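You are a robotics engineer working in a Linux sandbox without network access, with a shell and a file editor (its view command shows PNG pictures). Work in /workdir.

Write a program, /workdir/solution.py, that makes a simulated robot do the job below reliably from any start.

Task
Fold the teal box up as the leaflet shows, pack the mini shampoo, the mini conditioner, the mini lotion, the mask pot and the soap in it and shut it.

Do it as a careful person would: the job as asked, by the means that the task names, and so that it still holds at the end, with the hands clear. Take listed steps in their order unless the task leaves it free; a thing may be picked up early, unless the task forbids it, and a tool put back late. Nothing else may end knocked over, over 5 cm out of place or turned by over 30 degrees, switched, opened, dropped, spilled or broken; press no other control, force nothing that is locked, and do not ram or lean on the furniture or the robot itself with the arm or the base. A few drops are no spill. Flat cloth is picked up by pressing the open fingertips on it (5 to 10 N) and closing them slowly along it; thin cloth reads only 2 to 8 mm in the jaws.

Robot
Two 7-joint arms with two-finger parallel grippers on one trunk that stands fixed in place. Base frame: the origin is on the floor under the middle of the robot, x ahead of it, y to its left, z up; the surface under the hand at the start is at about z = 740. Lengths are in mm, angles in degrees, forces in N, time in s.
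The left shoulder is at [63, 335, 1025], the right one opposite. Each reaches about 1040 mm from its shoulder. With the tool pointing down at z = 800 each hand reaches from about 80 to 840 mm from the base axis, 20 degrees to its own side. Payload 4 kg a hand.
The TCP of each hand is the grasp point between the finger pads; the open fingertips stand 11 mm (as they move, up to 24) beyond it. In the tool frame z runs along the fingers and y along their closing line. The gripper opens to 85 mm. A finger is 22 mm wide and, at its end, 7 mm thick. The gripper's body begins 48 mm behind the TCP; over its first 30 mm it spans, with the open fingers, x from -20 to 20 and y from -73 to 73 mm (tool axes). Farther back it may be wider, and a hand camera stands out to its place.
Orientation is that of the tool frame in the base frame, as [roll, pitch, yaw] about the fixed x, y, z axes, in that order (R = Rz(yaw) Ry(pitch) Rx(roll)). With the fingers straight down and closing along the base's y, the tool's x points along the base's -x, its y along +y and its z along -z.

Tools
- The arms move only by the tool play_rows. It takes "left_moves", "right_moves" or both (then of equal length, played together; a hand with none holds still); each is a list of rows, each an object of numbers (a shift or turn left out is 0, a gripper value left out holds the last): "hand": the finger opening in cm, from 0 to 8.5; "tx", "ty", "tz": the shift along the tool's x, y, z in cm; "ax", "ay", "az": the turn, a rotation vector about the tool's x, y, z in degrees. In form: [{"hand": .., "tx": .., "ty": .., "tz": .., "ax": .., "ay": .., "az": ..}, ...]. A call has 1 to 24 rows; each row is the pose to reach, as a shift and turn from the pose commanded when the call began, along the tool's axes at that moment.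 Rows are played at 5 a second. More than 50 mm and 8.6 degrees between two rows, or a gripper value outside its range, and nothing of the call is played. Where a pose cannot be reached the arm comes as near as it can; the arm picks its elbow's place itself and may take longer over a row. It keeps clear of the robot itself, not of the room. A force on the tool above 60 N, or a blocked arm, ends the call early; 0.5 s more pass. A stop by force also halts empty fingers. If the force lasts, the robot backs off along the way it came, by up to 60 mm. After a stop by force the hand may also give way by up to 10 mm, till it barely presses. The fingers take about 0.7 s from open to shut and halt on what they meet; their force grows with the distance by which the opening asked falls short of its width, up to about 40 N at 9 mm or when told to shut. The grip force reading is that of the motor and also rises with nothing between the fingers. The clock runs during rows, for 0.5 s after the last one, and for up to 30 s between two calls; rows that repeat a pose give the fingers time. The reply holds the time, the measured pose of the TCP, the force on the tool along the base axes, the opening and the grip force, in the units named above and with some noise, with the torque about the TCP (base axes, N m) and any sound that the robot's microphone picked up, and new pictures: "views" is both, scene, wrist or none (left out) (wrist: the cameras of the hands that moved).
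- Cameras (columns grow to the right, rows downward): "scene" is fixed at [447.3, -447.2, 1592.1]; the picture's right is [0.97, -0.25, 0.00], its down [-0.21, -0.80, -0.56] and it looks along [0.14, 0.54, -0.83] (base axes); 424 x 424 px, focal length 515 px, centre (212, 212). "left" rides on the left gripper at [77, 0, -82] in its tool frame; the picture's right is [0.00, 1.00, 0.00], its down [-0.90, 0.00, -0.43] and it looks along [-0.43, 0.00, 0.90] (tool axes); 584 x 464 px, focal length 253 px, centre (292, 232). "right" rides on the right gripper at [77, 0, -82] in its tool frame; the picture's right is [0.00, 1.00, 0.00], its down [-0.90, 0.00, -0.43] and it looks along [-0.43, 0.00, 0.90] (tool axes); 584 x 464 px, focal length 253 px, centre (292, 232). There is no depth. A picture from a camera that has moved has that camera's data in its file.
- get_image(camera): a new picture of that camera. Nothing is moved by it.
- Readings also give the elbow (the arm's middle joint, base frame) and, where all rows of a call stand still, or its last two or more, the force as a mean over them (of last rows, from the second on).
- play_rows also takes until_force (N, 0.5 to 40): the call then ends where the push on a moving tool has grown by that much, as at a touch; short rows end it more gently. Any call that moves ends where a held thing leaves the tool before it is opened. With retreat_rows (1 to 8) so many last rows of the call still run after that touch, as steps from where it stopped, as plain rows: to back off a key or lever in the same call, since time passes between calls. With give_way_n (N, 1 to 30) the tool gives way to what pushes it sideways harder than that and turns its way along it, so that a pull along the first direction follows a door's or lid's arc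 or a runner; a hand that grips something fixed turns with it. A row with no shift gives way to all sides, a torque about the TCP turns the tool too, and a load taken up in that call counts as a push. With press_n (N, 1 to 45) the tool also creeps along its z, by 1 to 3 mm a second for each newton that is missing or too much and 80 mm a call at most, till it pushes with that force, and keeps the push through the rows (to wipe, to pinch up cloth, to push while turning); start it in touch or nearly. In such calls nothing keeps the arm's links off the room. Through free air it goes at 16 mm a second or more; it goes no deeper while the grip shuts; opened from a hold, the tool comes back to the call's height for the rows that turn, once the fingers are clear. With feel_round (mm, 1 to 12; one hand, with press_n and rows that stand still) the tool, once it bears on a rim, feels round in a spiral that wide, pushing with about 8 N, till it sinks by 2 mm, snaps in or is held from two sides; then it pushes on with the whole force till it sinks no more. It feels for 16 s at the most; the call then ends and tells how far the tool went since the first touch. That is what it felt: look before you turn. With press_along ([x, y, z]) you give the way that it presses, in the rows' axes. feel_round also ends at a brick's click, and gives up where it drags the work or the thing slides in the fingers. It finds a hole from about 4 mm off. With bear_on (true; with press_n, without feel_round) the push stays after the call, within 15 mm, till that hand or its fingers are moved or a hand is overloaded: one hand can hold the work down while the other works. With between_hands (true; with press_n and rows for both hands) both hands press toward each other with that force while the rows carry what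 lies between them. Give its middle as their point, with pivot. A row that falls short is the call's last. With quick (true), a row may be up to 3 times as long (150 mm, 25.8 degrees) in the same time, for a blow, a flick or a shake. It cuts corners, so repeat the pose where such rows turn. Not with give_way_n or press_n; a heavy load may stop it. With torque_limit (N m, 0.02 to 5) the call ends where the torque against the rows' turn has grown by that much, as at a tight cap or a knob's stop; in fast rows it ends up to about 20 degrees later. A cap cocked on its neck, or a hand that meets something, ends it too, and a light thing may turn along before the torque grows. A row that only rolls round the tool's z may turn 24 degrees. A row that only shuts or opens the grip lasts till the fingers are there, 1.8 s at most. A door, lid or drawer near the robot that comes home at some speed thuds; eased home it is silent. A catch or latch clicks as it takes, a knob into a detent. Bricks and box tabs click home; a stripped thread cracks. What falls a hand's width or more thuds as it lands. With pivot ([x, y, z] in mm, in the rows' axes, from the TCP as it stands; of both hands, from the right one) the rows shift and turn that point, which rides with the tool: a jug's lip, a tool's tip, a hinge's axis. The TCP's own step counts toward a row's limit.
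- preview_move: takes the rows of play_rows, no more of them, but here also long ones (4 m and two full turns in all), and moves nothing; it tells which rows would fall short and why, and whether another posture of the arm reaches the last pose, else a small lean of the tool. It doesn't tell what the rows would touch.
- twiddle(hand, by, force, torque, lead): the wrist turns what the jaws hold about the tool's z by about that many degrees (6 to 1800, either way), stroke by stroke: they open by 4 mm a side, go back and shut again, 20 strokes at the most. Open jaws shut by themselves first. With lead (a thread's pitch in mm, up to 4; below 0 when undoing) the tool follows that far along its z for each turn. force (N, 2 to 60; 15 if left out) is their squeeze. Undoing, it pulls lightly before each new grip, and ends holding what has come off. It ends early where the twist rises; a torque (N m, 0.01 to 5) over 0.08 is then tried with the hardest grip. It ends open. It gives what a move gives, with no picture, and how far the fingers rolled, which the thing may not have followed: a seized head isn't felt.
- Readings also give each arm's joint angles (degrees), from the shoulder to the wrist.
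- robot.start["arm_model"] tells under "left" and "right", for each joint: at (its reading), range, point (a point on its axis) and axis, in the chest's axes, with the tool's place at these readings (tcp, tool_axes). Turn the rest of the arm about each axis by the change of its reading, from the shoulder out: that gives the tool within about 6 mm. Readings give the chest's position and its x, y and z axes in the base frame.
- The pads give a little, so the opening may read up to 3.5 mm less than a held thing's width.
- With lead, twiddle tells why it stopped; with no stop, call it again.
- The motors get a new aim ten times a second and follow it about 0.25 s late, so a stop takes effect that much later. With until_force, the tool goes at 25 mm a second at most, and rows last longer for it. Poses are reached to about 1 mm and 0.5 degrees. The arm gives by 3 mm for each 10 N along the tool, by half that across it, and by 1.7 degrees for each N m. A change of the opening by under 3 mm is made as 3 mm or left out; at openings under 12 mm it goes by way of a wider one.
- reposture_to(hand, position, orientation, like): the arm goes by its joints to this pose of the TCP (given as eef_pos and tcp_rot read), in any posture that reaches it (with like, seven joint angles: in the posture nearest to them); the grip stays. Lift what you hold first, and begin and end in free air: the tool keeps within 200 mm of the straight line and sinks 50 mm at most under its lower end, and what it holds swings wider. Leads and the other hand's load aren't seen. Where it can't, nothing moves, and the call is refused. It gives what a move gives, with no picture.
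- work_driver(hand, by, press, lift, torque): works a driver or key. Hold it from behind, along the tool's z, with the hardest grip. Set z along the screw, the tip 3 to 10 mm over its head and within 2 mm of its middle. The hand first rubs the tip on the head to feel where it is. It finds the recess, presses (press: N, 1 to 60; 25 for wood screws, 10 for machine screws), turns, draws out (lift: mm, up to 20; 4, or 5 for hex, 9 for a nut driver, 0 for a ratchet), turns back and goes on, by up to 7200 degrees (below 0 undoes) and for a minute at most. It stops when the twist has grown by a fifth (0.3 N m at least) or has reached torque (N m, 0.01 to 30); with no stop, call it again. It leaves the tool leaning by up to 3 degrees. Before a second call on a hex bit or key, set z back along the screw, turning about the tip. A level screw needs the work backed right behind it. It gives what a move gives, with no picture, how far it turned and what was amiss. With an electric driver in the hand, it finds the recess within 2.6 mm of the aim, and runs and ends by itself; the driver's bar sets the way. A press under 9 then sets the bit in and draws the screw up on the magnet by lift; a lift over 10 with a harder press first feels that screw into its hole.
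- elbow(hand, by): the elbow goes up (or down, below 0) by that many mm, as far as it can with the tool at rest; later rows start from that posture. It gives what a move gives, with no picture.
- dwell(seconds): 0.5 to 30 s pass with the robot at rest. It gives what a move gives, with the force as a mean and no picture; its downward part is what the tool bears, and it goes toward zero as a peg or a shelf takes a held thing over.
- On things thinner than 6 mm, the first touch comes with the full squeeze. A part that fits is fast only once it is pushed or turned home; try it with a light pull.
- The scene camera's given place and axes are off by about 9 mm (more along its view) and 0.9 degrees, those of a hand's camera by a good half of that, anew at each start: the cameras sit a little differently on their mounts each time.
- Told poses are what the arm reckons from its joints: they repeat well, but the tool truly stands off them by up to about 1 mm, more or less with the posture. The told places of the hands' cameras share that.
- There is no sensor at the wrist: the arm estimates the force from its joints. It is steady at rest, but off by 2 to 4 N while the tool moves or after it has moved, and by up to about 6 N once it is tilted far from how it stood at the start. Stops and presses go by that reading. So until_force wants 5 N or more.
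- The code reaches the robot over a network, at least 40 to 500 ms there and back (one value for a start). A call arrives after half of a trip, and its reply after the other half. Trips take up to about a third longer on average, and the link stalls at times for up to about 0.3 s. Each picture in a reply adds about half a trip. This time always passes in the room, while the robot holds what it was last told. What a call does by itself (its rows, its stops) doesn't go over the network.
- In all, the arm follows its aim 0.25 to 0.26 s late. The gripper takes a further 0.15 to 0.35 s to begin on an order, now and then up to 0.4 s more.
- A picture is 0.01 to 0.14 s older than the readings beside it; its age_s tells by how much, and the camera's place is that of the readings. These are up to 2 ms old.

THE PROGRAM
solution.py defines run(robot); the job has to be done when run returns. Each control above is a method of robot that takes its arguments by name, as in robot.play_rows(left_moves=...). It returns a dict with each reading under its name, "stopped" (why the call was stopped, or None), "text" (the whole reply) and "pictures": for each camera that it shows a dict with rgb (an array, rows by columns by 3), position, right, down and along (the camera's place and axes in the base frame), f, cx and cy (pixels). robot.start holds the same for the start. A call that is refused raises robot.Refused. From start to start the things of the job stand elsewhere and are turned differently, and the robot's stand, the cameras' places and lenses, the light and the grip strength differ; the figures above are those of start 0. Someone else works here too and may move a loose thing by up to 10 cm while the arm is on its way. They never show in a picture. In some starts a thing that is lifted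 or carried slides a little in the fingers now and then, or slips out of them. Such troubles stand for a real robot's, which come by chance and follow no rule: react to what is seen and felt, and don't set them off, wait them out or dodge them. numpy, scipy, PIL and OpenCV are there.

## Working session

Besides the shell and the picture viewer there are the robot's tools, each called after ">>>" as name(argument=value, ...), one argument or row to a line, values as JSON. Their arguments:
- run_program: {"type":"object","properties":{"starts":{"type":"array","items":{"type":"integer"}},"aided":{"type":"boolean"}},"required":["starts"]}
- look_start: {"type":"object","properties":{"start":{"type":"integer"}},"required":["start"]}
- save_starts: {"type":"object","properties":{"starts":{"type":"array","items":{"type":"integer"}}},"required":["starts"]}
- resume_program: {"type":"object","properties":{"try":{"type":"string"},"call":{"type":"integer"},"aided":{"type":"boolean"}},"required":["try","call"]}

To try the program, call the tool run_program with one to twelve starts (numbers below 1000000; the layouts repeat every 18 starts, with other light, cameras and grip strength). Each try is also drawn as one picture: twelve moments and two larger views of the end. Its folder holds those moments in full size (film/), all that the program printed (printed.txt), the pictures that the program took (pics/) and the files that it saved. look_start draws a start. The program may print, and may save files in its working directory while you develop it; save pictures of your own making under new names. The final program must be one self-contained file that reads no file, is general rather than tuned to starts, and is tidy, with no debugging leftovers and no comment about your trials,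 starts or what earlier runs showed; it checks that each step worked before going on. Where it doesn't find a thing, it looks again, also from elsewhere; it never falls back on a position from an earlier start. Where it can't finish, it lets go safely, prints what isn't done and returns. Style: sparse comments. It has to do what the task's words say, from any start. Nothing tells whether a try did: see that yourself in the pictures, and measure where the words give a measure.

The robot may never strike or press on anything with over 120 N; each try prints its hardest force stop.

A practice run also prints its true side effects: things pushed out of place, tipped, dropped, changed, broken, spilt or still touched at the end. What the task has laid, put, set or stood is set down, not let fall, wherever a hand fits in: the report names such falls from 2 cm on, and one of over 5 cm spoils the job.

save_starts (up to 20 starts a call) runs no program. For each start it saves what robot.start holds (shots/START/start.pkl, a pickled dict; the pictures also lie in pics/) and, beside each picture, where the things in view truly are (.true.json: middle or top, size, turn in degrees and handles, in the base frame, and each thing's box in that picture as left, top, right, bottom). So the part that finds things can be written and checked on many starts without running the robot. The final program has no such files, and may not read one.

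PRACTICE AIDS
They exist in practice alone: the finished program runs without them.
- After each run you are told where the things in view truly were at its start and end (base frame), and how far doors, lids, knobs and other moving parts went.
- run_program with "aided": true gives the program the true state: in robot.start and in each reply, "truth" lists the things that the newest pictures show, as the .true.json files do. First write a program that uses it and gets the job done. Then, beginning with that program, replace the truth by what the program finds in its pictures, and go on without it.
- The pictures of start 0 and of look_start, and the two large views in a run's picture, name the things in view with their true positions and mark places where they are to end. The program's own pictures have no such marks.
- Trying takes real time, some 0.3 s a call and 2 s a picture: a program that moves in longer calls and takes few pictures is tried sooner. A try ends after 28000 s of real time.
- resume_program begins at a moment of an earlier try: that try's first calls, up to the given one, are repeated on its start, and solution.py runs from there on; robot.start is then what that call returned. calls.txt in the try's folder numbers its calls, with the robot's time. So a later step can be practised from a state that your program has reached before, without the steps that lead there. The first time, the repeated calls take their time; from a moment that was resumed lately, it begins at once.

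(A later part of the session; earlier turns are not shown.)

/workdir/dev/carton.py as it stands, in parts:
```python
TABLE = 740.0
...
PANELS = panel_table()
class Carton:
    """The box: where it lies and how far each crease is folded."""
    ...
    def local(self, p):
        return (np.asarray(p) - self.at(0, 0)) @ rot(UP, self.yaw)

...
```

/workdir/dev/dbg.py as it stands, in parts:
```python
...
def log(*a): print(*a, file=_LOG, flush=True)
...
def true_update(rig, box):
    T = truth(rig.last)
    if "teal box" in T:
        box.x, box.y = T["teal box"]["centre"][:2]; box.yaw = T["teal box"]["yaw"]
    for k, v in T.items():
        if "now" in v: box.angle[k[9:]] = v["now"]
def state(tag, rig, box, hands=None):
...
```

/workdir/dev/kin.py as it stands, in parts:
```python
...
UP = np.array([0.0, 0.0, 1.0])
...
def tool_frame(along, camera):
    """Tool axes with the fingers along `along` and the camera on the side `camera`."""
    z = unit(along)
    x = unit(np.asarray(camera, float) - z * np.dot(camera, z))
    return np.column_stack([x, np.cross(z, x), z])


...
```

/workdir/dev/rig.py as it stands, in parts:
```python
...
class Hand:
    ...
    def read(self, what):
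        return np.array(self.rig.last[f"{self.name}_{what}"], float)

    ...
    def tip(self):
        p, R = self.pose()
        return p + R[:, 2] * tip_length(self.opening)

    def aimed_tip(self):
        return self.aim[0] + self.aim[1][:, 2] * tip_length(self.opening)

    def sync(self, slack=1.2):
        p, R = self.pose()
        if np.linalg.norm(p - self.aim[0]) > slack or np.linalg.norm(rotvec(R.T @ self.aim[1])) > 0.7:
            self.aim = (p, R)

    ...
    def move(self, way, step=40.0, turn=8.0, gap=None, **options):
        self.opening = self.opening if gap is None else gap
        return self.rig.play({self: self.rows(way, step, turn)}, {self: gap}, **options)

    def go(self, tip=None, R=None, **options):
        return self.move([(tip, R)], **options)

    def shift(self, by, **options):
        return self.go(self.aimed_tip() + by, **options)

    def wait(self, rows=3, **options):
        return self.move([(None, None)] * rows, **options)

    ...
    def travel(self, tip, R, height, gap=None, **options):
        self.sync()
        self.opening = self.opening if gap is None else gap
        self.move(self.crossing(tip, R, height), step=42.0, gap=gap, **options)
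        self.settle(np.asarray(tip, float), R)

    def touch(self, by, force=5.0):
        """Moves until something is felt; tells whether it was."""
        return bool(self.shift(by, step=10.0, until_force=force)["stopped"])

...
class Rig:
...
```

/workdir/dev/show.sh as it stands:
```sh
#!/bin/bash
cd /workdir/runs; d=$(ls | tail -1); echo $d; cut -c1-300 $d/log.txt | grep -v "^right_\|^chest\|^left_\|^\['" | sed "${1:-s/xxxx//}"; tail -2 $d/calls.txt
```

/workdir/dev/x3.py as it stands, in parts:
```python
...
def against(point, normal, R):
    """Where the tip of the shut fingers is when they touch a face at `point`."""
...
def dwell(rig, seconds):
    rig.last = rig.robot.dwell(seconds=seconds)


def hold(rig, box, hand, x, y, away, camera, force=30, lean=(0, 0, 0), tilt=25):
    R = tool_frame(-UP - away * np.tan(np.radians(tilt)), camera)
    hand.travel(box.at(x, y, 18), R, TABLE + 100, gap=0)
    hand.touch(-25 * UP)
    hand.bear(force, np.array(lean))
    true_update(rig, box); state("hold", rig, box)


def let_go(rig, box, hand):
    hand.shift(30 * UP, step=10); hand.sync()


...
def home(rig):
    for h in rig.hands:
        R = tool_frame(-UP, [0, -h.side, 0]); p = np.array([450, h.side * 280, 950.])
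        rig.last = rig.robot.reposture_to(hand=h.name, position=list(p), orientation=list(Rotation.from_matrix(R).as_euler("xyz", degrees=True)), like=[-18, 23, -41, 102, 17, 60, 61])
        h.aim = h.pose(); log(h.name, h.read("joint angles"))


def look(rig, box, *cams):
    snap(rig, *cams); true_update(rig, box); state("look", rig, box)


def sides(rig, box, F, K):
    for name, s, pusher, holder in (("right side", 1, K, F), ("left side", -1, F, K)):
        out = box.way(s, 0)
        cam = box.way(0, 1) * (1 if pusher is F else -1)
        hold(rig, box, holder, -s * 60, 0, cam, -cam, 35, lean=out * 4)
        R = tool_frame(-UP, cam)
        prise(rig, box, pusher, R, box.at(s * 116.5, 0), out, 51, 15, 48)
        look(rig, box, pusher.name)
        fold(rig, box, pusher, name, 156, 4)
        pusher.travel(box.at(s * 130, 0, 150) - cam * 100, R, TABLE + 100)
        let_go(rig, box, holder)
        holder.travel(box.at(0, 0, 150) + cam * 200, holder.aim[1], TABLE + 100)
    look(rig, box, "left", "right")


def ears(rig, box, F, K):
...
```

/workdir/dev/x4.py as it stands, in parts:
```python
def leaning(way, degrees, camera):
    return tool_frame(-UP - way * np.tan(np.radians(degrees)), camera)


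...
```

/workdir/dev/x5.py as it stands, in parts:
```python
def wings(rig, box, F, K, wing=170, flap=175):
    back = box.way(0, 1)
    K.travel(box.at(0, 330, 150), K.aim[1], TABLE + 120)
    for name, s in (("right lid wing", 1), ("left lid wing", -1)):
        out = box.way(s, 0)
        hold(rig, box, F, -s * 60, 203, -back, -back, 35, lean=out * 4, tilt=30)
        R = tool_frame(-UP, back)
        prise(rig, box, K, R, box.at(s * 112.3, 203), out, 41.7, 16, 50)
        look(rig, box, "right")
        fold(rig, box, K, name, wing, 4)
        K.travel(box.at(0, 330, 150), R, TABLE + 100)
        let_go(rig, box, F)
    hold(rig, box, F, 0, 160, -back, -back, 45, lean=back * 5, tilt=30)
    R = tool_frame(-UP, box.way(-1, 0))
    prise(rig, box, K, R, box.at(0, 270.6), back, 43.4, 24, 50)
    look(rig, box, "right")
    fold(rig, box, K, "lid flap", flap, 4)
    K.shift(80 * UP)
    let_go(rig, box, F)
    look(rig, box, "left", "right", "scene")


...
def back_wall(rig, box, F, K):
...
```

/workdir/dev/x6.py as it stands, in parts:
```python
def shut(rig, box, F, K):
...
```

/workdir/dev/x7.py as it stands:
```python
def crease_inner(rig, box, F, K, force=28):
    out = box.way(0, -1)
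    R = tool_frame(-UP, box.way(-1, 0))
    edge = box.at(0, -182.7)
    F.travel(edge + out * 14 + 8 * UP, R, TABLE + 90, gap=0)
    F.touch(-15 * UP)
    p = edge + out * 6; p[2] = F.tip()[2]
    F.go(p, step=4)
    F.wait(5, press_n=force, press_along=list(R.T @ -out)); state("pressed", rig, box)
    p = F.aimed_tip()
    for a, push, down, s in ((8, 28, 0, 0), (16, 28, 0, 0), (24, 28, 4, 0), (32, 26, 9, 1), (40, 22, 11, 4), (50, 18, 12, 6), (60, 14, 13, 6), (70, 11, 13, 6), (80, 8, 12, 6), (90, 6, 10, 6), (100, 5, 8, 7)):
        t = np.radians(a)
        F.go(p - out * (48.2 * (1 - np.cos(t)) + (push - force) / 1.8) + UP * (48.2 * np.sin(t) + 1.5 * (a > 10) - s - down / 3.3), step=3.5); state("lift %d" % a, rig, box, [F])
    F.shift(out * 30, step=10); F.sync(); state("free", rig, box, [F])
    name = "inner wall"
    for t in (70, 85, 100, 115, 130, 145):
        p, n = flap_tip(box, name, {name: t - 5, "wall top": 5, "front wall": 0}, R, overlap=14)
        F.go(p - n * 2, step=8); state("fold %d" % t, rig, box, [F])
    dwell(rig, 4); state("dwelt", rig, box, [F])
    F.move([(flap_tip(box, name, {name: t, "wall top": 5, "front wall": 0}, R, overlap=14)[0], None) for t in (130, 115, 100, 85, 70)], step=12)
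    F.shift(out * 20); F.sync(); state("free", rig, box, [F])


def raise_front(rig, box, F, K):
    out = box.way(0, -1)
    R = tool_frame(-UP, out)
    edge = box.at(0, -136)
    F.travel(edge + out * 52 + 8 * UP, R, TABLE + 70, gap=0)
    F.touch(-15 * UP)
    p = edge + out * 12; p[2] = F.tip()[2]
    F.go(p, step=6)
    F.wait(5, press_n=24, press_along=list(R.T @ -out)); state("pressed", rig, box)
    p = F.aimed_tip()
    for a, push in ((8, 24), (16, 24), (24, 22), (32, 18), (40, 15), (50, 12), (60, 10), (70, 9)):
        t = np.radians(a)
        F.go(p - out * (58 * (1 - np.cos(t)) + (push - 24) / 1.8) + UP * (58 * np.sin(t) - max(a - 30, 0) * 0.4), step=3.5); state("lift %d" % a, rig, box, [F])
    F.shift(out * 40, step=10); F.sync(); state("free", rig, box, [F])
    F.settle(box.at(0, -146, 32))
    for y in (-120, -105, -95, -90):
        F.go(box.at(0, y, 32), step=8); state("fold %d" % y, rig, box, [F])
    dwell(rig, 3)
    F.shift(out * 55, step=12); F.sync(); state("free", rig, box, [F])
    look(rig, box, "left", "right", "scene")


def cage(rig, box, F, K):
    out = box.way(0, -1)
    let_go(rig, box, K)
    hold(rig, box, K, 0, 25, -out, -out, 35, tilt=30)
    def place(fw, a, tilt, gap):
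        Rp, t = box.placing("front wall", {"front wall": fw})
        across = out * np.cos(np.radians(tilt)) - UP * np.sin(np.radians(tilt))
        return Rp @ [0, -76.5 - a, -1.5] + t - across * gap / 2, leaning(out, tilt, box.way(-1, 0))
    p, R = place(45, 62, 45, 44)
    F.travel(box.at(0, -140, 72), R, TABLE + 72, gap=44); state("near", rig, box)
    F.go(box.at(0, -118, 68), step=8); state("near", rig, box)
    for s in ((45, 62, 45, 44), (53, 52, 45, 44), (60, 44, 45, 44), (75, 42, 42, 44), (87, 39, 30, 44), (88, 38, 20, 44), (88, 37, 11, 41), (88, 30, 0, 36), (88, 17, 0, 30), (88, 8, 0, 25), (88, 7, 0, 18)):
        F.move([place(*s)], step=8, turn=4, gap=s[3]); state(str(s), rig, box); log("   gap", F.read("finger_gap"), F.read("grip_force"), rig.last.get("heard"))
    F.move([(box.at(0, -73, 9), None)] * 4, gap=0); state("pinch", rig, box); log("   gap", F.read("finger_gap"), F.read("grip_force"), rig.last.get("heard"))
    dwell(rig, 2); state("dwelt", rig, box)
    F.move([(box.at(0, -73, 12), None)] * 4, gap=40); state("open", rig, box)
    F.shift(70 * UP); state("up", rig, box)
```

```bash
/workdir/dev/show.sh 's/\(lbe\|rbe\)=[0-9]* //g'
```

```text
041_start8
resume           t=216 box=[460.0, 70.0, 741.0],178.0,0 iw=99 lfe=86 ls=80 rfe=87 rs=82 |l [   0.  -130.9   44.2] F[ 1.7 -0.8  5.6] |r [-2.2 -2.1  8.1] F[ 1.4  8.4 38.3]
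free             t=219 box=[460.0, 70.0, 741.0],178.0,0 fw=1 iw=52 lfe=86 ls=80 rfe=87 rs=82 |l [   1.4 -196.2   50.7] F[ 0.  -0.3 -0.9] |r [-2.2 -2.2  8. ] F[ 1.8  9.8 40.8]
pressed          t=227 box=[460.0, 70.0, 741.0],178.0,0 iw=90 lfe=86 ls=80 rfe=87 rs=82 |l [  -0.2 -147.     1. ] F[  1.2 -23.5   4.3] |r [-2.3 -2.3  8.1] F[ 1.2  9.2 40.1]
lift 8           t=229 box=[460.0, 70.0, 741.0],178.0,0 fw=6 iw=84 lfe=86 ls=80 rfe=87 rs=82 |l [  -0.1 -146.7    7.3] F[  2.1 -22.    1.3]
lift 16          t=230 box=[460.0, 70.0, 741.0],178.0,0 fw=15 iw=75 lfe=86 ls=80 rfe=87 rs=82 |l [  -0.6 -144.7   15.6] F[  1.4 -21.1   2.5]
lift 24          t=231 box=[460.0, 70.0, 741.0],178.0,0 fw=25 iw=65 lfe=86 ls=80 rfe=87 rs=82 |l [  -0.4 -141.2   24.8] F[  1.7 -18.5   5. ]
lift 32          t=232 box=[460.0, 70.0, 741.0],178.0,0 fw=33 iw=61 lfe=86 ls=80 rfe=87 rs=82 |l [  -0.4 -137.    32.1] F[  2.1 -16.2   4.5]
lift 40          t=233 box=[460.0, 70.0, 741.0],178.0,0 fw=38 iw=60 lfe=86 ls=80 rfe=87 rs=82 |l [  -0.4 -134.2   36. ] F[  0.6 -16.1   6.6]
lift 50          t=234 box=[460.0, 70.0, 741.0],178.0,0 fw=46 iw=56 lfe=86 ls=80 rfe=87 rs=82 |l [  -0.5 -128.6   40.5] F[  2.7 -15.8  10.2]
lift 60          t=235 box=[460.0, 70.0, 741.0],178.0,0 fw=64 iw=52 lfe=86 ls=80 rfe=87 rs=82 |l [  -0.1 -114.4   38.9] F[ 1.4 -3.6  1.2]
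lift 70          t=236 box=[461.0, 70.0, 741.0],178.0,0 fw=74 iw=52 lfe=86 ls=80 rfe=87 rs=82 |l [  -0.2 -105.2   39.2] F[ 2.4 -3.7  0.6]
free             t=238 box=[461.0, 70.0, 741.0],178.0,0 fw=34 iw=52 lfe=86 ls=80 rfe=87 rs=82 |l [  -0.7 -144.5   38.6] F[ 1.9  1.2 -1.8]
fold -120        t=240 box=[461.0, 70.0, 741.0],178.0,0 fw=56 iw=52 lfe=86 ls=80 rfe=87 rs=82 |l [   0.2 -121.8   32.3] F[ 1.9 -4.6  2.2]
fold -105        t=241 box=[461.0, 70.0, 741.0],178.0,0 fw=73 iw=52 lfe=86 ls=80 rfe=87 rs=82 |l [  -0.3 -106.    32.6] F[ 3.3 -4.9  2.1]
fold -95         t=242 box=[461.0, 70.0, 741.0],178.0,0 fw=83 iw=52 lfe=88 ls=80 rfe=88 rs=82 |l [  0.  -96.4  32.3] F[ 3.7 -3.9  1.1]
fold -90         t=243 box=[461.0, 70.0, 741.0],178.0,0 fw=88 iw=52 lfe=89 ls=80 rfe=89 rs=82 |l [  0.1 -91.4  31.8] F[ 1.7 -4.6  0.4]
free             t=248 box=[461.0, 70.0, 741.0],178.0,0 fw=48 iw=52 lfe=86 ls=80 rfe=87 rs=82 |l [  -0.  -144.6   32.2] F[2.1 1.  1. ]
look             t=248 box=[461.0, 70.0, 741.0],178.0,0 fw=48 iw=52 lfe=86 ls=80 rfe=87 rs=82 wt=2 |l [   1.  -144.6   32.2] F[2.1 1.  1. ] |r [-1.6 -2.3  8.1] F[ 0.8  8.8 40.1]
hold             t=256 box=[460.0, 71.0, 741.0],178.0,0 fw=47 iw=52 lfe=86 ls=80 rfe=87 rs=82 wt=2 |l [   0.1 -143.7   31.7] F[ 0.9  0.6 -0.3] |r [-1.8 25.6  8.4] F[ 0.8  3.5 32.8]
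near             t=259 box=[460.0, 71.0, 741.0],178.0,0 fw=47 iw=52 lfe=86 ls=80 rfe=87 rs=82 wt=2 |l [  -0.  -139.6   71.6] F[ 1.9  1.  -0.6] |r [-1.8 25.6  8.4] F[ 0.7  3.4 34.2]
near             t=260 box=[460.0, 71.0, 741.0],178.0,0 fw=52 iw=56 lfe=86 ls=80 rfe=87 rs=82 wt=2 |l [  -0.4 -118.4   67.7] F[ 1.3 -0.1  0.5] |r [-1.8 25.5  8.4] F[ 0.9  3.9 34.4]
(45, 62, 45, 44) t=262 box=[460.0, 71.0, 741.0],178.0,0 fw=55 iw=70 lfe=86 ls=80 rfe=87 rs=82 wt=4 |l [   0.1 -105.7   60. ] F[ 0.4 -1.   3. ] |r [-1.8 25.6  8.4] F[ 0.9  3.6 34.2]
   gap 44.0 0.8 None
(53, 52, 45, 44) t=262 box=[460.0, 71.0, 741.0],178.0,0 fw=63 iw=74 lfe=86 ls=80 rfe=87 rs=82 wt=4 |l [ -0.2 -93.6  57.8] F[-1.1 -0.6  2.7] |r [-1.8 25.5  8.4] F[ 0.9  3.6 34.3]
   gap 44.0 1.3 None
(60, 44, 45, 44) t=264 box=[460.0, 71.0, 741.0],178.0,0 fw=69 iw=79 lfe=86 ls=80 rfe=87 rs=82 wt=5 |l [ -0.  -84.5  54.8] F[-0.3 -2.3  3.3] |r [-1.8 25.5  8.4] F[ 0.8  3.6 34.1]
   gap 44.0 0.7 None
(75, 42, 42, 44) t=264 box=[460.0, 71.0, 741.0],178.0,0 fw=79 iw=74 lfe=87 ls=80 rfe=88 rs=82 wt=5 |l [  0.5 -72.5  56.6] F[-0.5 -2.7  1.4] |r [-1.8 25.5  8.4] F[ 0.8  4.  35. ]
   gap 43.5 0.4 None
(87, 39, 30, 44) t=266 box=[460.0, 71.0, 741.0],178.0,0 fw=90 iw=80 lfe=90 ls=80 rfe=90 rs=82 wt=6 |l [  0.6 -61.5  51.3] F[ 0.1 -1.3  3. ] |r [-1.8 25.6  8.4] F[ 0.9  3.5 33.6]
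   gap 44.0 1.2 None
(88, 38, 20, 44) t=267 box=[460.0, 71.0, 741.0],178.0,0 fw=90 iw=88 lfe=91 ls=80 rfe=90 rs=82 wt=8 |l [  0.5 -58.6  47.8] F[ 1.9 -1.1  0.9] |r [-1.8 25.5  8.4] F[ 0.8  3.4 33.7]
   gap 44.0 0.5 None
(88, 37, 11, 41) t=268 box=[460.0, 71.0, 741.0],178.0,0 fw=91 iw=97 lfe=91 ls=80 rfe=91 rs=82 wt=9 |l [  0.2 -58.7  44.5] F[4.3 0.8 6.1] |r [-1.8 25.5  8.4] F[ 0.4  3.3 33.7]
   gap 41.6 1.1 None
(88, 30, 0, 36)  t=269 box=[460.0, 71.0, 741.0],178.0,0 fw=91 iw=103 lfe=91 ls=81 rfe=91 rs=82 wt=11 |l [ -0.1 -58.9  42.1] F[ 6.4 -1.1 21. ] |r [-1.8 25.5  8.4] F[ 0.4  3.4 33.7]
   gap 39.2 7.7 None
(88, 17, 0, 30)  t=270 box=[460.0, 71.0, 741.0],178.0,0 fw=91 iw=108 lfe=91 ls=82 rfe=91 rs=82 wt=15 |l [ -0.1 -60.6  37.3] F[ 9.7 -2.7 38.4] |r [-1.9 25.5  8.4] F[ 0.1  3.4 33.6]
   gap 36.4 18.6 None
(88, 8, 0, 25)   t=272 box=[460.0, 71.0, 741.0],178.0,0 fw=91 iw=110 lfe=91 ls=84 rfe=91 rs=84 wt=25 |l [ -0.3 -62.6  30.2] F[10.4 -3.8 42.4] |r [-1.9 25.5  8.4] F[-0.1  3.1 33.2]
   gap 32.3 15.4 None
(88, 7, 0, 18)   t=273 box=[460.0, 71.0, 741.0],178.0,0 fw=89 iw=112 lfe=90 ls=85 rfe=90 rs=85 wt=36 |l [ -1.  -65.9  23.5] F[ 7.6 -0.6 31.1] |r [-2.  25.5  8.4] F[ 0.1  3.  33.6]
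   gap 26.7 17.1 None
pinch            t=275 box=[460.0, 71.0, 741.0],178.0,0 fw=90 iw=116 lfe=90 ls=87 rfe=90 rs=87 wt=49 |l [ -1.1 -70.   18.2] F[ 3.   1.7 18.9] |r [-2.  25.5  8.4] F[ 0.3  3.2 33.8]
   gap 18.3 13.4 None
dwelt            t=277 box=[460.0, 71.0, 741.0],178.0,0 fw=90 iw=120 lfe=90 ls=88 rfe=90 rs=88 wt=59 |l [ -1.1 -74.1  14. ] F[ 0.9 -2.4 12.6] |r [-2.  25.5  8.4] F[ 0.4  3.3 33.9]
open             t=279 box=[460.0, 71.0, 741.0],178.0,0 fw=89 iw=110 lfe=90 ls=88 rfe=90 rs=88 wt=47 |l [ -0.3 -72.5  12.3] F[-1.6  1.3  2.1] |r [-2.1 25.5  8.4] F[ 0.6  3.5 34.3]
up               t=280 box=[460.0, 71.0, 741.0],178.0,0 fw=52 iw=70 lfe=86 ls=83 rfe=87 rs=85 wt=29 |l [  0.4 -73.2  81.8] F[-0.2 -0.5 -1.6] |r [-2.1 25.4  8.4] F[ 0.4  3.3 34.1]
touch            t=282 box=[460.0, 71.0, 741.0],178.0,0 fw=52 iw=81 lfe=87 ls=83 rfe=87 rs=85 wt=33 |l [  0.  -72.1  60.2] F[-0.5 -0.9 -0.2]
seat             t=285 box=[460.0, 71.0, 741.0],178.0,0 fw=52 iw=88 lfe=94 ls=90 rfe=94 rs=90 wt=34 |l [ -0.9 -71.2  53.3] F[ 9.1 -4.2 42.3]
look             t=285 box=[460.0, 71.0, 741.0],178.0,0 fw=52 iw=70 lfe=86 ls=83 rfe=87 rs=85 wt=29 |l [ -0.2 -73.3  71.8] F[0.9 0.6 0.4] |r [-2.1 25.4  8.4] F[-0.   3.1 34.7]
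180 285.7 s get_image
181 285.9 s get_image
```

```bash
cd /workdir/dev; cat > x8.py <<'E'


SIDEWAYS, DOWNWARD = 1.8, 3.3


def arc(length, degrees):
    """Where the outer corner of a panel's edge is: (outward, up) from its crease."""
    c, s = np.cos(np.radians(degrees)), np.sin(np.radians(degrees))
    return np.array([length * c + 1.5 * s, length * s - 1.5 * c])


def edge_way(length, upto, last_push=5.0):
    way = []
    for a, push, down, s in ((0, 24, 0, 0), (8, 24, 0, 0), (16, 24, 1, 0), (24, 22, 4, 0), (32, 18, 6, 0.5), (40, 14, 7, 2), (50, 10, 7, 5), (60, 8, 7, 6.5), (75, 6, 7, 6.5), (90, 5, 7, 6.5), (105, 4, 7, 6.5)):
        if a < upto:
            way.append((arc(length, a) + [6.0 - push / SIDEWAYS, -s - down / DOWNWARD], a))
    for a in [a for a in (120, 135, 150) if a < upto - 5] + [upto]:
        push = last_push if a == upto else 5.0
        way.append((arc(length - 9, a) + [6.0 - push * np.sin(np.radians(a)) / SIDEWAYS, push * np.cos(np.radians(a)) / DOWNWARD], a))
    return way


def stroke(rig, box, hand, R, crease, out, length, way, seconds, leave):
    hand.travel(crease + out * (length + 14) + 8 * UP, R, TABLE + 90, gap=0)
    hand.touch(-15 * UP)
    floor = hand.tip()[2]
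    at = lambda q: np.r_[(crease + out * q[0])[:2], floor + 1.5 + q[1]]
    hand.go(at((length + 7, -1.5)), step=5)
    for q, tag in way:
        hand.go(at(q), step=4); state("stroke %s" % (tag,), rig, box, [hand]); log("      lag", box.local(hand.aimed_tip()) - box.local(hand.tip()))
    dwell(rig, seconds); state("dwelt", rig, box, [hand])
    hand.move([(at(q), None) for q in leave], step=15); state("free", rig, box)


def crease(rig, box, hand, R, name, length, upto, last_push=5.0, seconds=4, y=None):
    _, c, out, _ = PANELS[name]
    leave = [arc(length - 9, a) + [6, 0] for a in (135, 115)] + [np.array([12.0, length + 8]), np.array([25.0, length + 25])]
    stroke(rig, box, hand, R, box.at(*c) if y is None else box.at(c[0], y), box.way(*out), length, edge_way(length, upto, last_push), seconds, leave)


def sides2(rig, box, F, K, upto, push):
    for name, s, pusher, holder in (("right side", 1, K, F), ("left side", -1, F, K)):
        out = box.way(s, 0)
        cam = box.way(0, 1) * (1 if pusher is F else -1)
        hold(rig, box, holder, -s * 40, 0, cam, -cam, 38, lean=out * 4)
        R = tool_frame(-UP, cam)
        look(rig, box, "scene")
        crease(rig, box, pusher, R, name, 51, upto, push)
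        pusher.travel(box.at(s * 130, 0, 150) - cam * 100, R, TABLE + 100)
        let_go(rig, box, holder)
        holder.travel(box.at(0, 0, 150) + cam * 200, holder.aim[1], TABLE + 100)
    look(rig, box, "left", "right")


def crease_roll(rig, box, F, K, top):
    out = box.way(0, -1)
    let_go(rig, box, K)
    hold(rig, box, K, 0, 0, -out, -out, 42, lean=out * 5, tilt=30)
    R = tool_frame(-UP, box.way(-1, 0))
    link = lambda w: 6.8 * np.array([np.cos(np.radians(w)), np.sin(np.radians(w))])
    way = []
    stages = [(0, 0, 24, 0, 0), (4, 4, 24, 0, 0), (9, 9, 22, 0, 0), (13, 13, 16, 0, 0), (25, 15, 12, 2, 0), (38, 15, 10, 5, 2.5)]
    if top > 45: stages += [(top, 15, 9, 10, 6.5)]
    for iw, F_, off in ((18, 28, 4), (30, 24, 12), (45, 18, 20), (60, 14, 28), (75, 12, 35), (90, 10, 40), (105, 8, 45)):
        slope = np.radians(top + off)
        stages.append((top, iw, F_ * np.cos(slope), F_ * np.sin(slope), 6.5))
    for w, iw, push, down, s in stages:
        if w + iw <= 125:
            q = link(w) + arc(48.2, w + iw) + [6.0 - push / SIDEWAYS, -s - down / DOWNWARD]
        else:
            q = link(w) + arc(39.0, w + iw) + [6.0 - push / SIDEWAYS, -down / DOWNWARD]
        way.append((q, (w, iw)))
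    leave = [link(30) + arc(39.0, a) + [6, 0] for a in (135, 115)] + [np.array([18.0, 62]), np.array([35.0, 75])]
    stroke(rig, box, F, R, box.at(0, -127.7), out, 55.0, way, 2, leave)


def seat2(rig, box, F, K):
    let_go(rig, box, K)
    side = box.way(1, 0)
    R = leaning(side, 30, side)
    K.travel(box.at(55, 25, 100), R, TABLE + 100)
    K.travel(against(box.at(50, -72, 66), UP, R), R, TABLE + 70)
    K.touch(-20 * UP); state("touch", rig, box)
    K.wait(8, press_n=35, press_along=list(R.T @ -UP)); state("seat", rig, box); log(rig.last.get("heard"))
    heard = rig.last.get("heard")
    K.shift(40 * UP); K.sync()
    K.travel(box.at(60, 150, 150), R, TABLE + 100)
    F.move([(box.at(0, -73, 12), None)] * 4, gap=40); state("open", rig, box)
    F.shift(70 * UP); state("up", rig, box)
    look(rig, box, "left")
    return box.angle["front wall"] > 85


def wings2(rig, box, F, K, wing, flap):
    back = box.way(0, 1)
    K.travel(box.at(0, 330, 150), K.aim[1], TABLE + 120)
    for name, s in (("right lid wing", 1), ("left lid wing", -1)):
        out = box.way(s, 0)
        hold(rig, box, F, -s * 40, 205, -back, -back, 38, lean=out * 4, tilt=30)
        R = tool_frame(-UP, back)
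        look(rig, box, "scene")
        crease(rig, box, K, R, name, 41.7, wing, y=208)
        K.travel(box.at(0, 330, 150), R, TABLE + 100)
        let_go(rig, box, F)
    hold(rig, box, F, 0, 160, -back, -back, 45, lean=back * 5, tilt=30)
    R = tool_frame(-UP, box.way(-1, 0))
    look(rig, box, "right")
    crease(rig, box, K, R, "lid flap", 43.4, flap)
    K.shift(60 * UP)
    let_go(rig, box, F)
    look(rig, box, "left", "right", "scene")
E
python3 - <<'E'
s=open('x7.py').read()
s=s.replace('''    dwell(rig, 2); state("dwelt", rig, box)
    F.move([(box.at(0, -73, 12), None)] * 4, gap=40); state("open", rig, box)
    F.shift(70 * UP); state("up", rig, box)
''','')
s=s.replace('''    F.travel(box.at(0, -140, 72), R, TABLE + 72, gap=44); state("near", rig, box)
    F.go(box.at(0, -118, 68), step=8); state("near", rig, box)''','''    F.travel(box.at(0, -128, 76), R, TABLE + 76, gap=44); state("near", rig, box)
    F.go(box.at(0, -115, 67), step=8); state("near", rig, box)''')
s=s.replace("F.travel(edge + out * 52 + 8 * UP, R, TABLE + 70, gap=0)","F.travel(edge + out * 35 + 8 * UP, R, TABLE + 70, gap=0)")
open('x7.py','w').write(s)
E
cat > r.py <<'E'


def run(robot):
    import os, time
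    for n in range(10):
        try: os.mkdir(f"/tmp/slot{n}"); break
        except FileExistsError: pass
    upto, push, top, wing, flap = P = ((160, 25, 55, 160, 160), (165, 32, 55, 160, 140), (160, 25, 42, 153, 120), (165, 32, 68, 156, 150))[n % 4]
    log("params", P, time.time())
    rig = Rig(robot); box = Carton(0, 0, 0); true_update(rig, box)
    F, K = rig.left, rig.right
    home(rig)
    sides2(rig, box, F, K, upto, push); ears(rig, box, F, K); crease_roll(rig, box, F, K, top); raise_front(rig, box, F, K); cage(rig, box, F, K)
    if not seat2(rig, box, F, K): return
    wings2(rig, box, F, K, wing, flap)
    back_wall(rig, box, F, K)
    shut(rig, box, F, K)
    log("end", time.time())
E
rm -rf /tmp/slot?; ./mk.sh kin.py rig.py carton.py dbg.py x3.py x4.py x5.py x6.py x7.py x8.py r.py
```

```text
(no output)
```

>>> run_program(
  starts=[8,26,44,62],
  aided=true,
)

```text
start 8: the program crashed; ended at 132 s after 80 calls; force stops 1, the hardest at 68 N; side effects: gift pack is still touched; gift pack left back ear is still touched; picture: runs/042_start8/film.png
truly, at the start (base frame, mm): teal box middle [466.0, 74.0, 741.0], turned 177.0 degrees; mini shampoo middle [488.0, 313.0, 750.0], turned 100.0 degrees; teal box inside top [466.0, 72.0, 743.0], turned 177.0 degrees; mini conditioner middle [642.0, 406.0, 750.0], turned 118.0 degrees; mini lotion middle [642.0, -330.0, 750.0], turned 2.0 degrees; mask pot middle [451.0, 391.0, 751.0], turned 144.0 degrees; soap middle [347.0, -370.0, 750.0], turned -76.0 degrees; teal box left lid wing middle [587.0, -135.0, 741.0], turned to 0.0 degrees (shut 90.0, open 0.0); teal box lid middle [456.0, -125.0, 741.0], turned to 0.0 degrees (shut 90.0, open 0.0); teal box lid flap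 middle [451.0, -218.0, 741.0], turned to 0.0 degrees (shut 90.0, open 0.0); teal box inner wall middle [474.0, 233.0, 741.0], turned to -0.0 degrees (shut 90.0, open 0.0); teal box back wall middle [461.0, -29.0, 741.0], turned to -0.0 degrees (shut 90.0, open 0.0); teal box left back ear middle [603.0, -35.0, 741.0], turned to 0.0 degrees (shut 90.0, open 0.0); teal box wall top middle [473.0, 205.0, 741.0], turned to -0.0 degrees (shut 90.0, open 0.0); teal box front wall middle [471.0, 176.0, 741.0], turned to -0.0 degrees (shut 90.0, open 0.0); teal box right front ear middle [329.0, 183.0, 741.0], turned to -0.0 degrees (shut 90.0, open 0.0)
truly, at the end (base frame, mm): teal box middle [463.0, 74.0, 741.0], turned 178.0 degrees; mini shampoo middle [488.0, 313.0, 750.0], turned 100.0 degrees; teal box inside top [463.0, 72.0, 743.0], turned 178.0 degrees; mini conditioner middle [642.0, 406.0, 750.0], turned 118.0 degrees; mask pot middle [451.0, 391.0, 751.0], turned 144.0 degrees; teal box left back ear middle [597.0, -27.0, 764.0], turned to -41.0 degrees (shut 90.0, open 0.0); teal box front wall middle [467.0, 176.0, 742.0], turned to 0.0 degrees (shut 90.0, open 0.0); teal box wall top middle [468.0, 205.0, 742.0], turned to -0.0 degrees (shut 90.0, open 0.0); teal box left lid wing middle [585.0, -134.0, 742.0], turned to 0.1 degrees (shut 90.0, open 0.0); teal box inner wall middle [470.0, 233.0, 742.0], turned to -0.0 degrees (shut 90.0, open 0.0); teal box left side middle [582.0, 68.0, 767.0], turned to 82.4 degrees (shut 90.0, open 0.0); teal box left front ear middle [605.0, 164.0, 764.0], turned to -38.5 degrees (shut 90.0, open 0.0); teal box back wall middle [458.0, -29.0, 741.0], turned to 0.0 degrees (shut 90.0, open 0.0); teal box right side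 middle [321.0, 80.0, 742.0], turned to 0.1 degrees (shut 90.0, open 0.0); teal box right front ear middle [325.0, 182.0, 742.0], turned to 0.0 degrees (shut 90.0, open 0.0); teal box lid middle [454.0, -125.0, 742.0], turned to 0.0 degrees (shut 90.0, open 0.0)
truly, parts that move: teal box left lid wing turns from 90 (shut) to 0 (open) degrees: 0 at the start, 0 to 0.1 on the way, 0.1 at the end; teal box lid turns from 90 (shut) to 0 (open) degrees: 0 at the start, -0.1 to 0 on the way, 0 at the end; teal box lid flap turns from 90 (shut) to 0 (open) degrees: 0 at the start, 0 to 0 on the way, 0 at the end; teal box inner wall turns from 90 (shut) to 0 (open) degrees: -0 at the start, -0 to -0 on the way, -0 at the end; teal box back wall turns from 90 (shut) to 0 (open) degrees: -0 at the start, -0 to 0.1 on the way, 0 at the end; teal box left back ear turns from 90 (shut) to 0 (open) degrees: 0 at the start, -73.5 to 0.1 on the way, -41 at the end; teal box wall top turns from 90 (shut) to 0 (open) degrees: -0 at the start, -0 to -0 on the way, -0 at the end; teal box front wall turns from 90 (shut) to 0 (open) degrees: -0 at the start, -0 to -0 on the way, 0 at the end
Traceback (most recent call last):
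  File "solution.py", line 812, in run
    sides2(rig, box, F, K, upto, push); ears(rig, box, F, K); crease_roll(rig, box, F, K, top); raise_front(rig, box, F, K); cage(rig, box, F, K)
                                        ~~~~^^^^^^^^^^^^^^^^
  File "solution.py", line 467, in ears
    fold_ear(rig, box, pusher, f"{nm} {end} ear", R, 162 if end == "back" else 156, 4)
    ~~~~~~~~^^^^^^^^^^^^^^^^^^^^^^^^^^^^^^^^^^^^^^^^^^^^^^^^^^^^^^^^^^^^^^^^^^^^^^^^^^
  File "solution.py", line 428, in fold_ear
    hand.travel(p + n * 22, R, TABLE + 80, gap=0)
    ~~~~~~~~~~~^^^^^^^^^^^^^^^^^^^^^^^^^^^^^^^^^^
  File "solution.py", line 187, in travel
    self.settle(np.asarray(tip, float), R)
    ~~~~~~~~~~~^^^^^^^^^^^^^^^^^^^^^^^^^^^
  File "solution.py", line 151, in settle
    raise Trouble(f"the {self.name} hand cannot reach {np.round(tip)}")
<run_path>.Trouble: the right hand cannot reach [606. -56. 758.]

start 26: the program crashed; ended at 136 s after 74 calls; force stops 2, the hardest at 77 N; side effects: gift pack is still touched; gift pack right back ear is still touched; picture: runs/042_start26/film.png
truly, at the start (base frame, mm): teal box middle [466.0, 73.0, 741.0], turned 177.0 degrees; mini shampoo middle [488.0, 313.0, 750.0], turned 100.0 degrees; teal box inside top [466.0, 72.0, 743.0], turned 177.0 degrees; mini conditioner middle [642.0, 406.0, 750.0], turned 118.0 degrees; mini lotion middle [642.0, -331.0, 750.0], turned 2.0 degrees; mask pot middle [452.0, 391.0, 751.0], turned 144.0 degrees; soap middle [347.0, -370.0, 750.0], turned -76.0 degrees; teal box inner wall middle [474.0, 233.0, 741.0], turned to -0.0 degrees (shut 90.0, open 0.0); teal box wall top middle [473.0, 204.0, 741.0], turned to -0.0 degrees (shut 90.0, open 0.0); teal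 box lid middle [456.0, -126.0, 741.0], turned to 0.0 degrees (shut 90.0, open 0.0); teal box front wall middle [471.0, 176.0, 741.0], turned to -0.0 degrees (shut 90.0, open 0.0); teal box lid flap middle [451.0, -218.0, 741.0], turned to 0.0 degrees (shut 90.0, open 0.0); teal box left front ear middle [613.0, 169.0, 741.0], turned to -0.0 degrees (shut 90.0, open 0.0); teal box right lid wing middle [324.0, -122.0, 741.0], turned to 0.0 degrees (shut 90.0, open 0.0); teal box back wall middle [461.0, -29.0, 741.0], turned to -0.0 degrees (shut 90.0, open 0.0); teal box left lid wing middle [587.0, -135.0, 741.0], turned to 0.0 degrees (shut 90.0, open 0.0)
truly, at the end (base frame, mm): teal box middle [462.0, 73.0, 742.0], turned 177.0 degrees; mini shampoo middle [488.0, 313.0, 750.0], turned 100.0 degrees; teal box inside top [462.0, 71.0, 743.0], turned 177.0 degrees; mini conditioner middle [642.0, 406.0, 750.0], turned 118.0 degrees; mini lotion middle [642.0, -331.0, 750.0], turned 2.0 degrees; mask pot middle [452.0, 391.0, 751.0], turned 144.0 degrees; soap middle [347.0, -370.0, 750.0], turned -76.0 degrees; teal box right back ear middle [321.0, -17.0, 764.0], turned to -37.7 degrees (shut 90.0, open 0.0); teal box front wall middle [467.0, 175.0, 742.0], turned to 0.0 degrees (shut 90.0, open 0.0); teal box wall top middle [469.0, 204.0, 742.0], turned to -0.0 degrees (shut 90.0, open 0.0); teal box right lid wing middle [322.0, -123.0, 742.0], turned to 0.0 degrees (shut 90.0, open 0.0); teal box inner wall middle [470.0, 232.0, 742.0], turned to -0.0 degrees (shut 90.0, open 0.0); teal box left side middle [578.0, 67.0, 767.0], turned to 91.9 degrees (shut 90.0, open 0.0); teal box right side middle [343.0, 78.0, 767.0], turned to 82.0 degrees (shut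 90.0, open 0.0); teal box left front ear middle [600.0, 163.0, 768.0], turned to -38.0 degrees (shut 90.0, open 0.0); teal box right front ear middle [328.0, 174.0, 765.0], turned to -41.4 degrees (shut 90.0, open 0.0)
truly, parts that move: teal box inner wall turns from 90 (shut) to 0 (open) degrees: -0 at the start, -0 to -0 on the way, -0 at the end; teal box wall top turns from 90 (shut) to 0 (open) degrees: -0 at the start, -0 to -0 on the way, -0 at the end; teal box lid turns from 90 (shut) to 0 (open) degrees: 0 at the start, -0.1 to 0 on the way, -0 at the end; teal box front wall turns from 90 (shut) to 0 (open) degrees: -0 at the start, -0 to -0 on the way, 0 at the end; teal box lid flap turns from 90 (shut) to 0 (open) degrees: 0 at the start, 0 to 0 on the way, 0 at the end; teal box left front ear turns from 90 (shut) to 0 (open) degrees: -0 at the start, -71.9 to -0 on the way, -38 at the end; teal box right lid wing turns from 90 (shut) to 0 (open) degrees: 0 at the start, 0 to 0 on the way, 0 at the end; teal box back wall turns from 90 (shut) to 0 (open) degrees: -0 at the start, -0 to 0.3 on the way, 0.3 at the end
Traceback (most recent call last):
  File "solution.py", line 812, in run
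    sides2(rig, box, F, K, upto, push); ears(rig, box, F, K); crease_roll(rig, box, F, K, top); raise_front(rig, box, F, K); cage(rig, box, F, K)
                                        ~~~~^^^^^^^^^^^^^^^^
  File "solution.py", line 467, in ears
    fold_ear(rig, box, pusher, f"{nm} {end} ear", R, 162 if end == "back" else 156, 4)
    ~~~~~~~~^^^^^^^^^^^^^^^^^^^^^^^^^^^^^^^^^^^^^^^^^^^^^^^^^^^^^^^^^^^^^^^^^^^^^^^^^^
  File "solution.py", line 428, in fold_ear
    hand.travel(p + n * 22, R, TABLE + 80, gap=0)
    ~~~~~~~~~~~^^^^^^^^^^^^^^^^^^^^^^^^^^^^^^^^^^
  File "solution.py", line 187, in travel
    self.settle(np.asarray(tip, float), R)
    ~~~~~~~~~~~^^^^^^^^^^^^^^^^^^^^^^^^^^^
  File "solution.py", line 151, in settle
    raise Trouble(f"the {self.name} hand cannot reach {np.round(tip)}")
<run_path>.Trouble: the right hand cannot reach [304. -41. 758.]

start 44: the program crashed; ended at 330 s after 191 calls; force stops 0; side effects: gift pack front is still touched; gift pack inner is still touched; picture: runs/042_start44/film.png
truly, at the start (base frame, mm): teal box middle [466.0, 73.0, 741.0], turned 177.0 degrees; mini shampoo middle [488.0, 313.0, 750.0], turned 100.0 degrees; teal box inside top [466.0, 72.0, 743.0], turned 177.0 degrees; mini conditioner middle [642.0, 406.0, 750.0], turned 118.0 degrees; mini lotion middle [642.0, -331.0, 750.0], turned 2.0 degrees; mask pot middle [452.0, 391.0, 751.0], turned 144.0 degrees; soap middle [347.0, -370.0, 750.0], turned -76.0 degrees; teal box left lid wing middle [587.0, -135.0, 741.0], turned to 0.0 degrees (shut 90.0, open 0.0); teal box lid middle [456.0, -126.0, 741.0], turned to 0.0 degrees (shut 90.0, open 0.0); teal box lid flap middle [451.0, -218.0, 741.0], turned to 0.0 degrees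 (shut 90.0, open 0.0); teal box back wall middle [461.0, -29.0, 741.0], turned to -0.0 degrees (shut 90.0, open 0.0); teal box left back ear middle [603.0, -35.0, 741.0], turned to 0.0 degrees (shut 90.0, open 0.0); teal box right lid wing middle [324.0, -122.0, 741.0], turned to 0.0 degrees (shut 90.0, open 0.0); teal box inner wall middle [474.0, 233.0, 741.0], turned to -0.0 degrees (shut 90.0, open 0.0); teal box left side middle [608.0, 66.0, 741.0], turned to 0.0 degrees (shut 90.0, open 0.0); teal box wall top middle [473.0, 204.0, 741.0], turned to -0.0 degrees (shut 90.0, open 0.0)
truly, at the end (base frame, mm): teal box middle [456.0, 78.0, 741.0], turned 178.0 degrees; mini shampoo middle [488.0, 313.0, 750.0], turned 100.0 degrees; teal box inside top [456.0, 77.0, 743.0], turned 178.0 degrees; mini lotion middle [642.0, -331.0, 750.0], turned 2.0 degrees; mask pot middle [452.0, 391.0, 751.0], turned 144.0 degrees; soap middle [347.0, -370.0, 750.0], turned -76.0 degrees; teal box inner wall middle [459.0, 140.0, 767.0], turned to 22.6 degrees (shut 90.0, open 0.0); teal box front wall middle [459.0, 157.0, 767.0], turned to 85.7 degrees (shut 90.0, open 0.0); teal box wall top middle [459.0, 156.0, 790.0], turned to 130.8 degrees (shut 90.0, open 0.0); teal box back wall middle [452.0, -24.0, 741.0], turned to 0.0 degrees (shut 90.0, open 0.0); teal box left front ear middle [602.0, 175.0, 743.0], turned to -0.0 degrees (shut 90.0, open 0.0); teal box right front ear middle [318.0, 186.0, 742.0], turned to 0.1 degrees (shut 90.0, open 0.0); teal box left side middle [598.0, 73.0, 743.0], turned to 3.1 degrees (shut 90.0, open 0.0); teal box right side middle [314.0, 84.0, 742.0], turned to 0.2 degrees (shut 90.0, open 0.0); teal box right back ear middle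 [310.0, -18.0, 742.0], turned to 0.3 degrees (shut 90.0, open 0.0); teal box left back ear middle [594.0, -29.0, 743.0], turned to 0.0 degrees (shut 90.0, open 0.0)
truly, parts that move: teal box left lid wing turns from 90 (shut) to 0 (open) degrees: 0 at the start, 0 to 0 on the way, 0 at the end; teal box lid turns from 90 (shut) to 0 (open) degrees: 0 at the start, -0.1 to 0 on the way, -0.1 at the end; teal box lid flap turns from 90 (shut) to 0 (open) degrees: 0 at the start, 0 to 0 on the way, 0 at the end; teal box back wall turns from 90 (shut) to 0 (open) degrees: -0 at the start, -0 to 0.1 on the way, 0 at the end; teal box left back ear turns from 90 (shut) to 0 (open) degrees: 0 at the start, 0 to 0.1 on the way, 0 at the end; teal box right lid wing turns from 90 (shut) to 0 (open) degrees: 0 at the start, 0 to 0 on the way, 0 at the end; teal box inner wall turns from 90 (shut) to 0 (open) degrees: -0 at the start, -0 to 29.5 on the way, 22.6 at the end; teal box left side turns from 90 (shut) to 0 (open) degrees: 0 at the start, 0 to 18.8 on the way, 3.1 at the end
Traceback (most recent call last):
  File "solution.py", line 813, in run
    if not seat2(rig, box, F, K): return
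           ~~~~~^^^^^^^^^^^^^^^^
  File "solution.py", line 769, in seat2
    K.travel(box.at(55, 25, 100), R, TABLE + 100)
    ~~~~~~~~^^^^^^^^^^^^^^^^^^^^^^^^^^^^^^^^^^^^^
  File "solution.py", line 187, in travel
    self.settle(np.asarray(tip, float), R)
    ~~~~~~~~~~~^^^^^^^^^^^^^^^^^^^^^^^^^^^
  File "solution.py", line 151, in settle
    raise Trouble(f"the {self.name} hand cannot reach {np.round(tip)}")
<run_path>.Trouble: the right hand cannot reach [403.  48. 840.]

start 62: the program crashed; ended at 138 s after 75 calls; force stops 2, the hardest at 76 N; side effects: gift pack is still touched; gift pack right back ear is still touched; picture: runs/042_start62/film.png
truly, at the start (base frame, mm): teal box middle [466.0, 74.0, 741.0], turned 177.0 degrees; mini shampoo middle [488.0, 313.0, 750.0], turned 100.0 degrees; teal box inside top [466.0, 72.0, 743.0], turned 177.0 degrees; mini conditioner middle [642.0, 406.0, 750.0], turned 118.0 degrees; mini lotion middle [642.0, -330.0, 750.0], turned 2.0 degrees; mask pot middle [451.0, 391.0, 751.0], turned 144.0 degrees; soap middle [347.0, -370.0, 750.0], turned -76.0 degrees; teal box left lid wing middle [587.0, -135.0, 741.0], turned to 0.0 degrees (shut 90.0, open 0.0); teal box lid middle [456.0, -125.0, 741.0], turned to 0.0 degrees (shut 90.0, open 0.0); teal box left back ear middle [603.0, -35.0, 741.0], turned to 0.0 degrees (shut 90.0, open 0.0); teal box lid flap middle [451.0, -218.0, 741.0], turned to 0.0 degrees (shut 90.0, open 0.0); teal box inner wall middle [474.0, 233.0, 741.0], turned to -0.0 degrees (shut 90.0, open 0.0); teal box back wall middle [461.0, -29.0, 741.0], turned to -0.0 degrees (shut 90.0, open 0.0); teal box wall top middle [473.0, 205.0, 741.0], turned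 to -0.0 degrees (shut 90.0, open 0.0); teal box front wall middle [471.0, 176.0, 741.0], turned to -0.0 degrees (shut 90.0, open 0.0); teal box left front ear middle [613.0, 169.0, 741.0], turned to -0.0 degrees (shut 90.0, open 0.0)
truly, at the end (base frame, mm): teal box middle [462.0, 73.0, 742.0], turned 177.0 degrees; mini shampoo middle [488.0, 313.0, 750.0], turned 100.0 degrees; teal box inside top [462.0, 71.0, 743.0], turned 177.0 degrees; mini conditioner middle [642.0, 406.0, 750.0], turned 118.0 degrees; mini lotion middle [642.0, -330.0, 750.0], turned 2.0 degrees; mask pot middle [451.0, 391.0, 751.0], turned 144.0 degrees; teal box right back ear middle [320.0, -16.0, 764.0], turned to -40.7 degrees (shut 90.0, open 0.0); teal box front wall middle [467.0, 175.0, 742.0], turned to 0.0 degrees (shut 90.0, open 0.0); teal box wall top middle [468.0, 204.0, 742.0], turned to -0.0 degrees (shut 90.0, open 0.0); teal box right lid wing middle [321.0, -124.0, 742.0], turned to 0.0 degrees (shut 90.0, open 0.0); teal box inner wall middle [469.0, 232.0, 742.0], turned to -0.0 degrees (shut 90.0, open 0.0); teal box left side middle [577.0, 67.0, 767.0], turned to 93.3 degrees (shut 90.0, open 0.0); teal box right side middle [342.0, 78.0, 767.0], turned to 82.7 degrees (shut 90.0, open 0.0); teal box left front ear middle [601.0, 161.0, 768.0], turned to -42.0 degrees (shut 90.0, open 0.0); teal box right front ear middle [326.0, 173.0, 765.0], turned to -44.1 degrees (shut 90.0, open 0.0); teal box back wall middle [457.0, -30.0, 741.0], turned to 0.1 degrees (shut 90.0, open 0.0)
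truly, parts that move: teal box left lid wing turns from 90 (shut) to 0 (open) degrees: 0 at the start, 0 to 0 on the way, 0 at the end; teal box lid turns from 90 (shut) to 0 (open) degrees: 0 at the start, -0.1 to 0 on the way, -0 at the end; teal box left back ear turns from 90 (shut) to 0 (open) degrees: 0 at the start, -77.1 to 0.1 on the way, -42 at the end; teal box lid flap turns from 90 (shut) to 0 (open) degrees: 0 at the start, 0 to 0 on the way, 0 at the end; teal box inner wall turns from 90 (shut) to 0 (open) degrees: -0 at the start, -0 to -0 on the way, -0 at the end; teal box back wall turns from 90 (shut) to 0 (open) degrees: -0 at the start, -0 to 0.2 on the way, 0.1 at the end; teal box wall top turns from 90 (shut) to 0 (open) degrees: -0 at the start, -0 to -0 on the way, -0 at the end; teal box front wall turns from 90 (shut) to 0 (open) degrees: -0 at the start, -0 to -0 on the way, 0 at the end
Traceback (most recent call last):
  File "solution.py", line 812, in run
    sides2(rig, box, F, K, upto, push); ears(rig, box, F, K); crease_roll(rig, box, F, K, top); raise_front(rig, box, F, K); cage(rig, box, F, K)
                                        ~~~~^^^^^^^^^^^^^^^^
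  File "solution.py", line 467, in ears
    fold_ear(rig, box, pusher, f"{nm} {end} ear", R, 162 if end == "back" else 156, 4)
    ~~~~~~~~^^^^^^^^^^^^^^^^^^^^^^^^^^^^^^^^^^^^^^^^^^^^^^^^^^^^^^^^^^^^^^^^^^^^^^^^^^
  File "solution.py", line 428, in fold_ear
    hand.travel(p + n * 22, R, TABLE + 80, gap=0)
    ~~~~~~~~~~~^^^^^^^^^^^^^^^^^^^^^^^^^^^^^^^^^^
  File "solution.py", line 187, in travel
    self.settle(np.asarray(tip, float), R)
    ~~~~~~~~~~~^^^^^^^^^^^^^^^^^^^^^^^^^^^
  File "solution.py", line 151, in settle
    raise Trouble(f"the {self.name} hand cannot reach {np.round(tip)}")
<run_path>.Trouble: the right hand cannot reach [304. -41. 758.]
```

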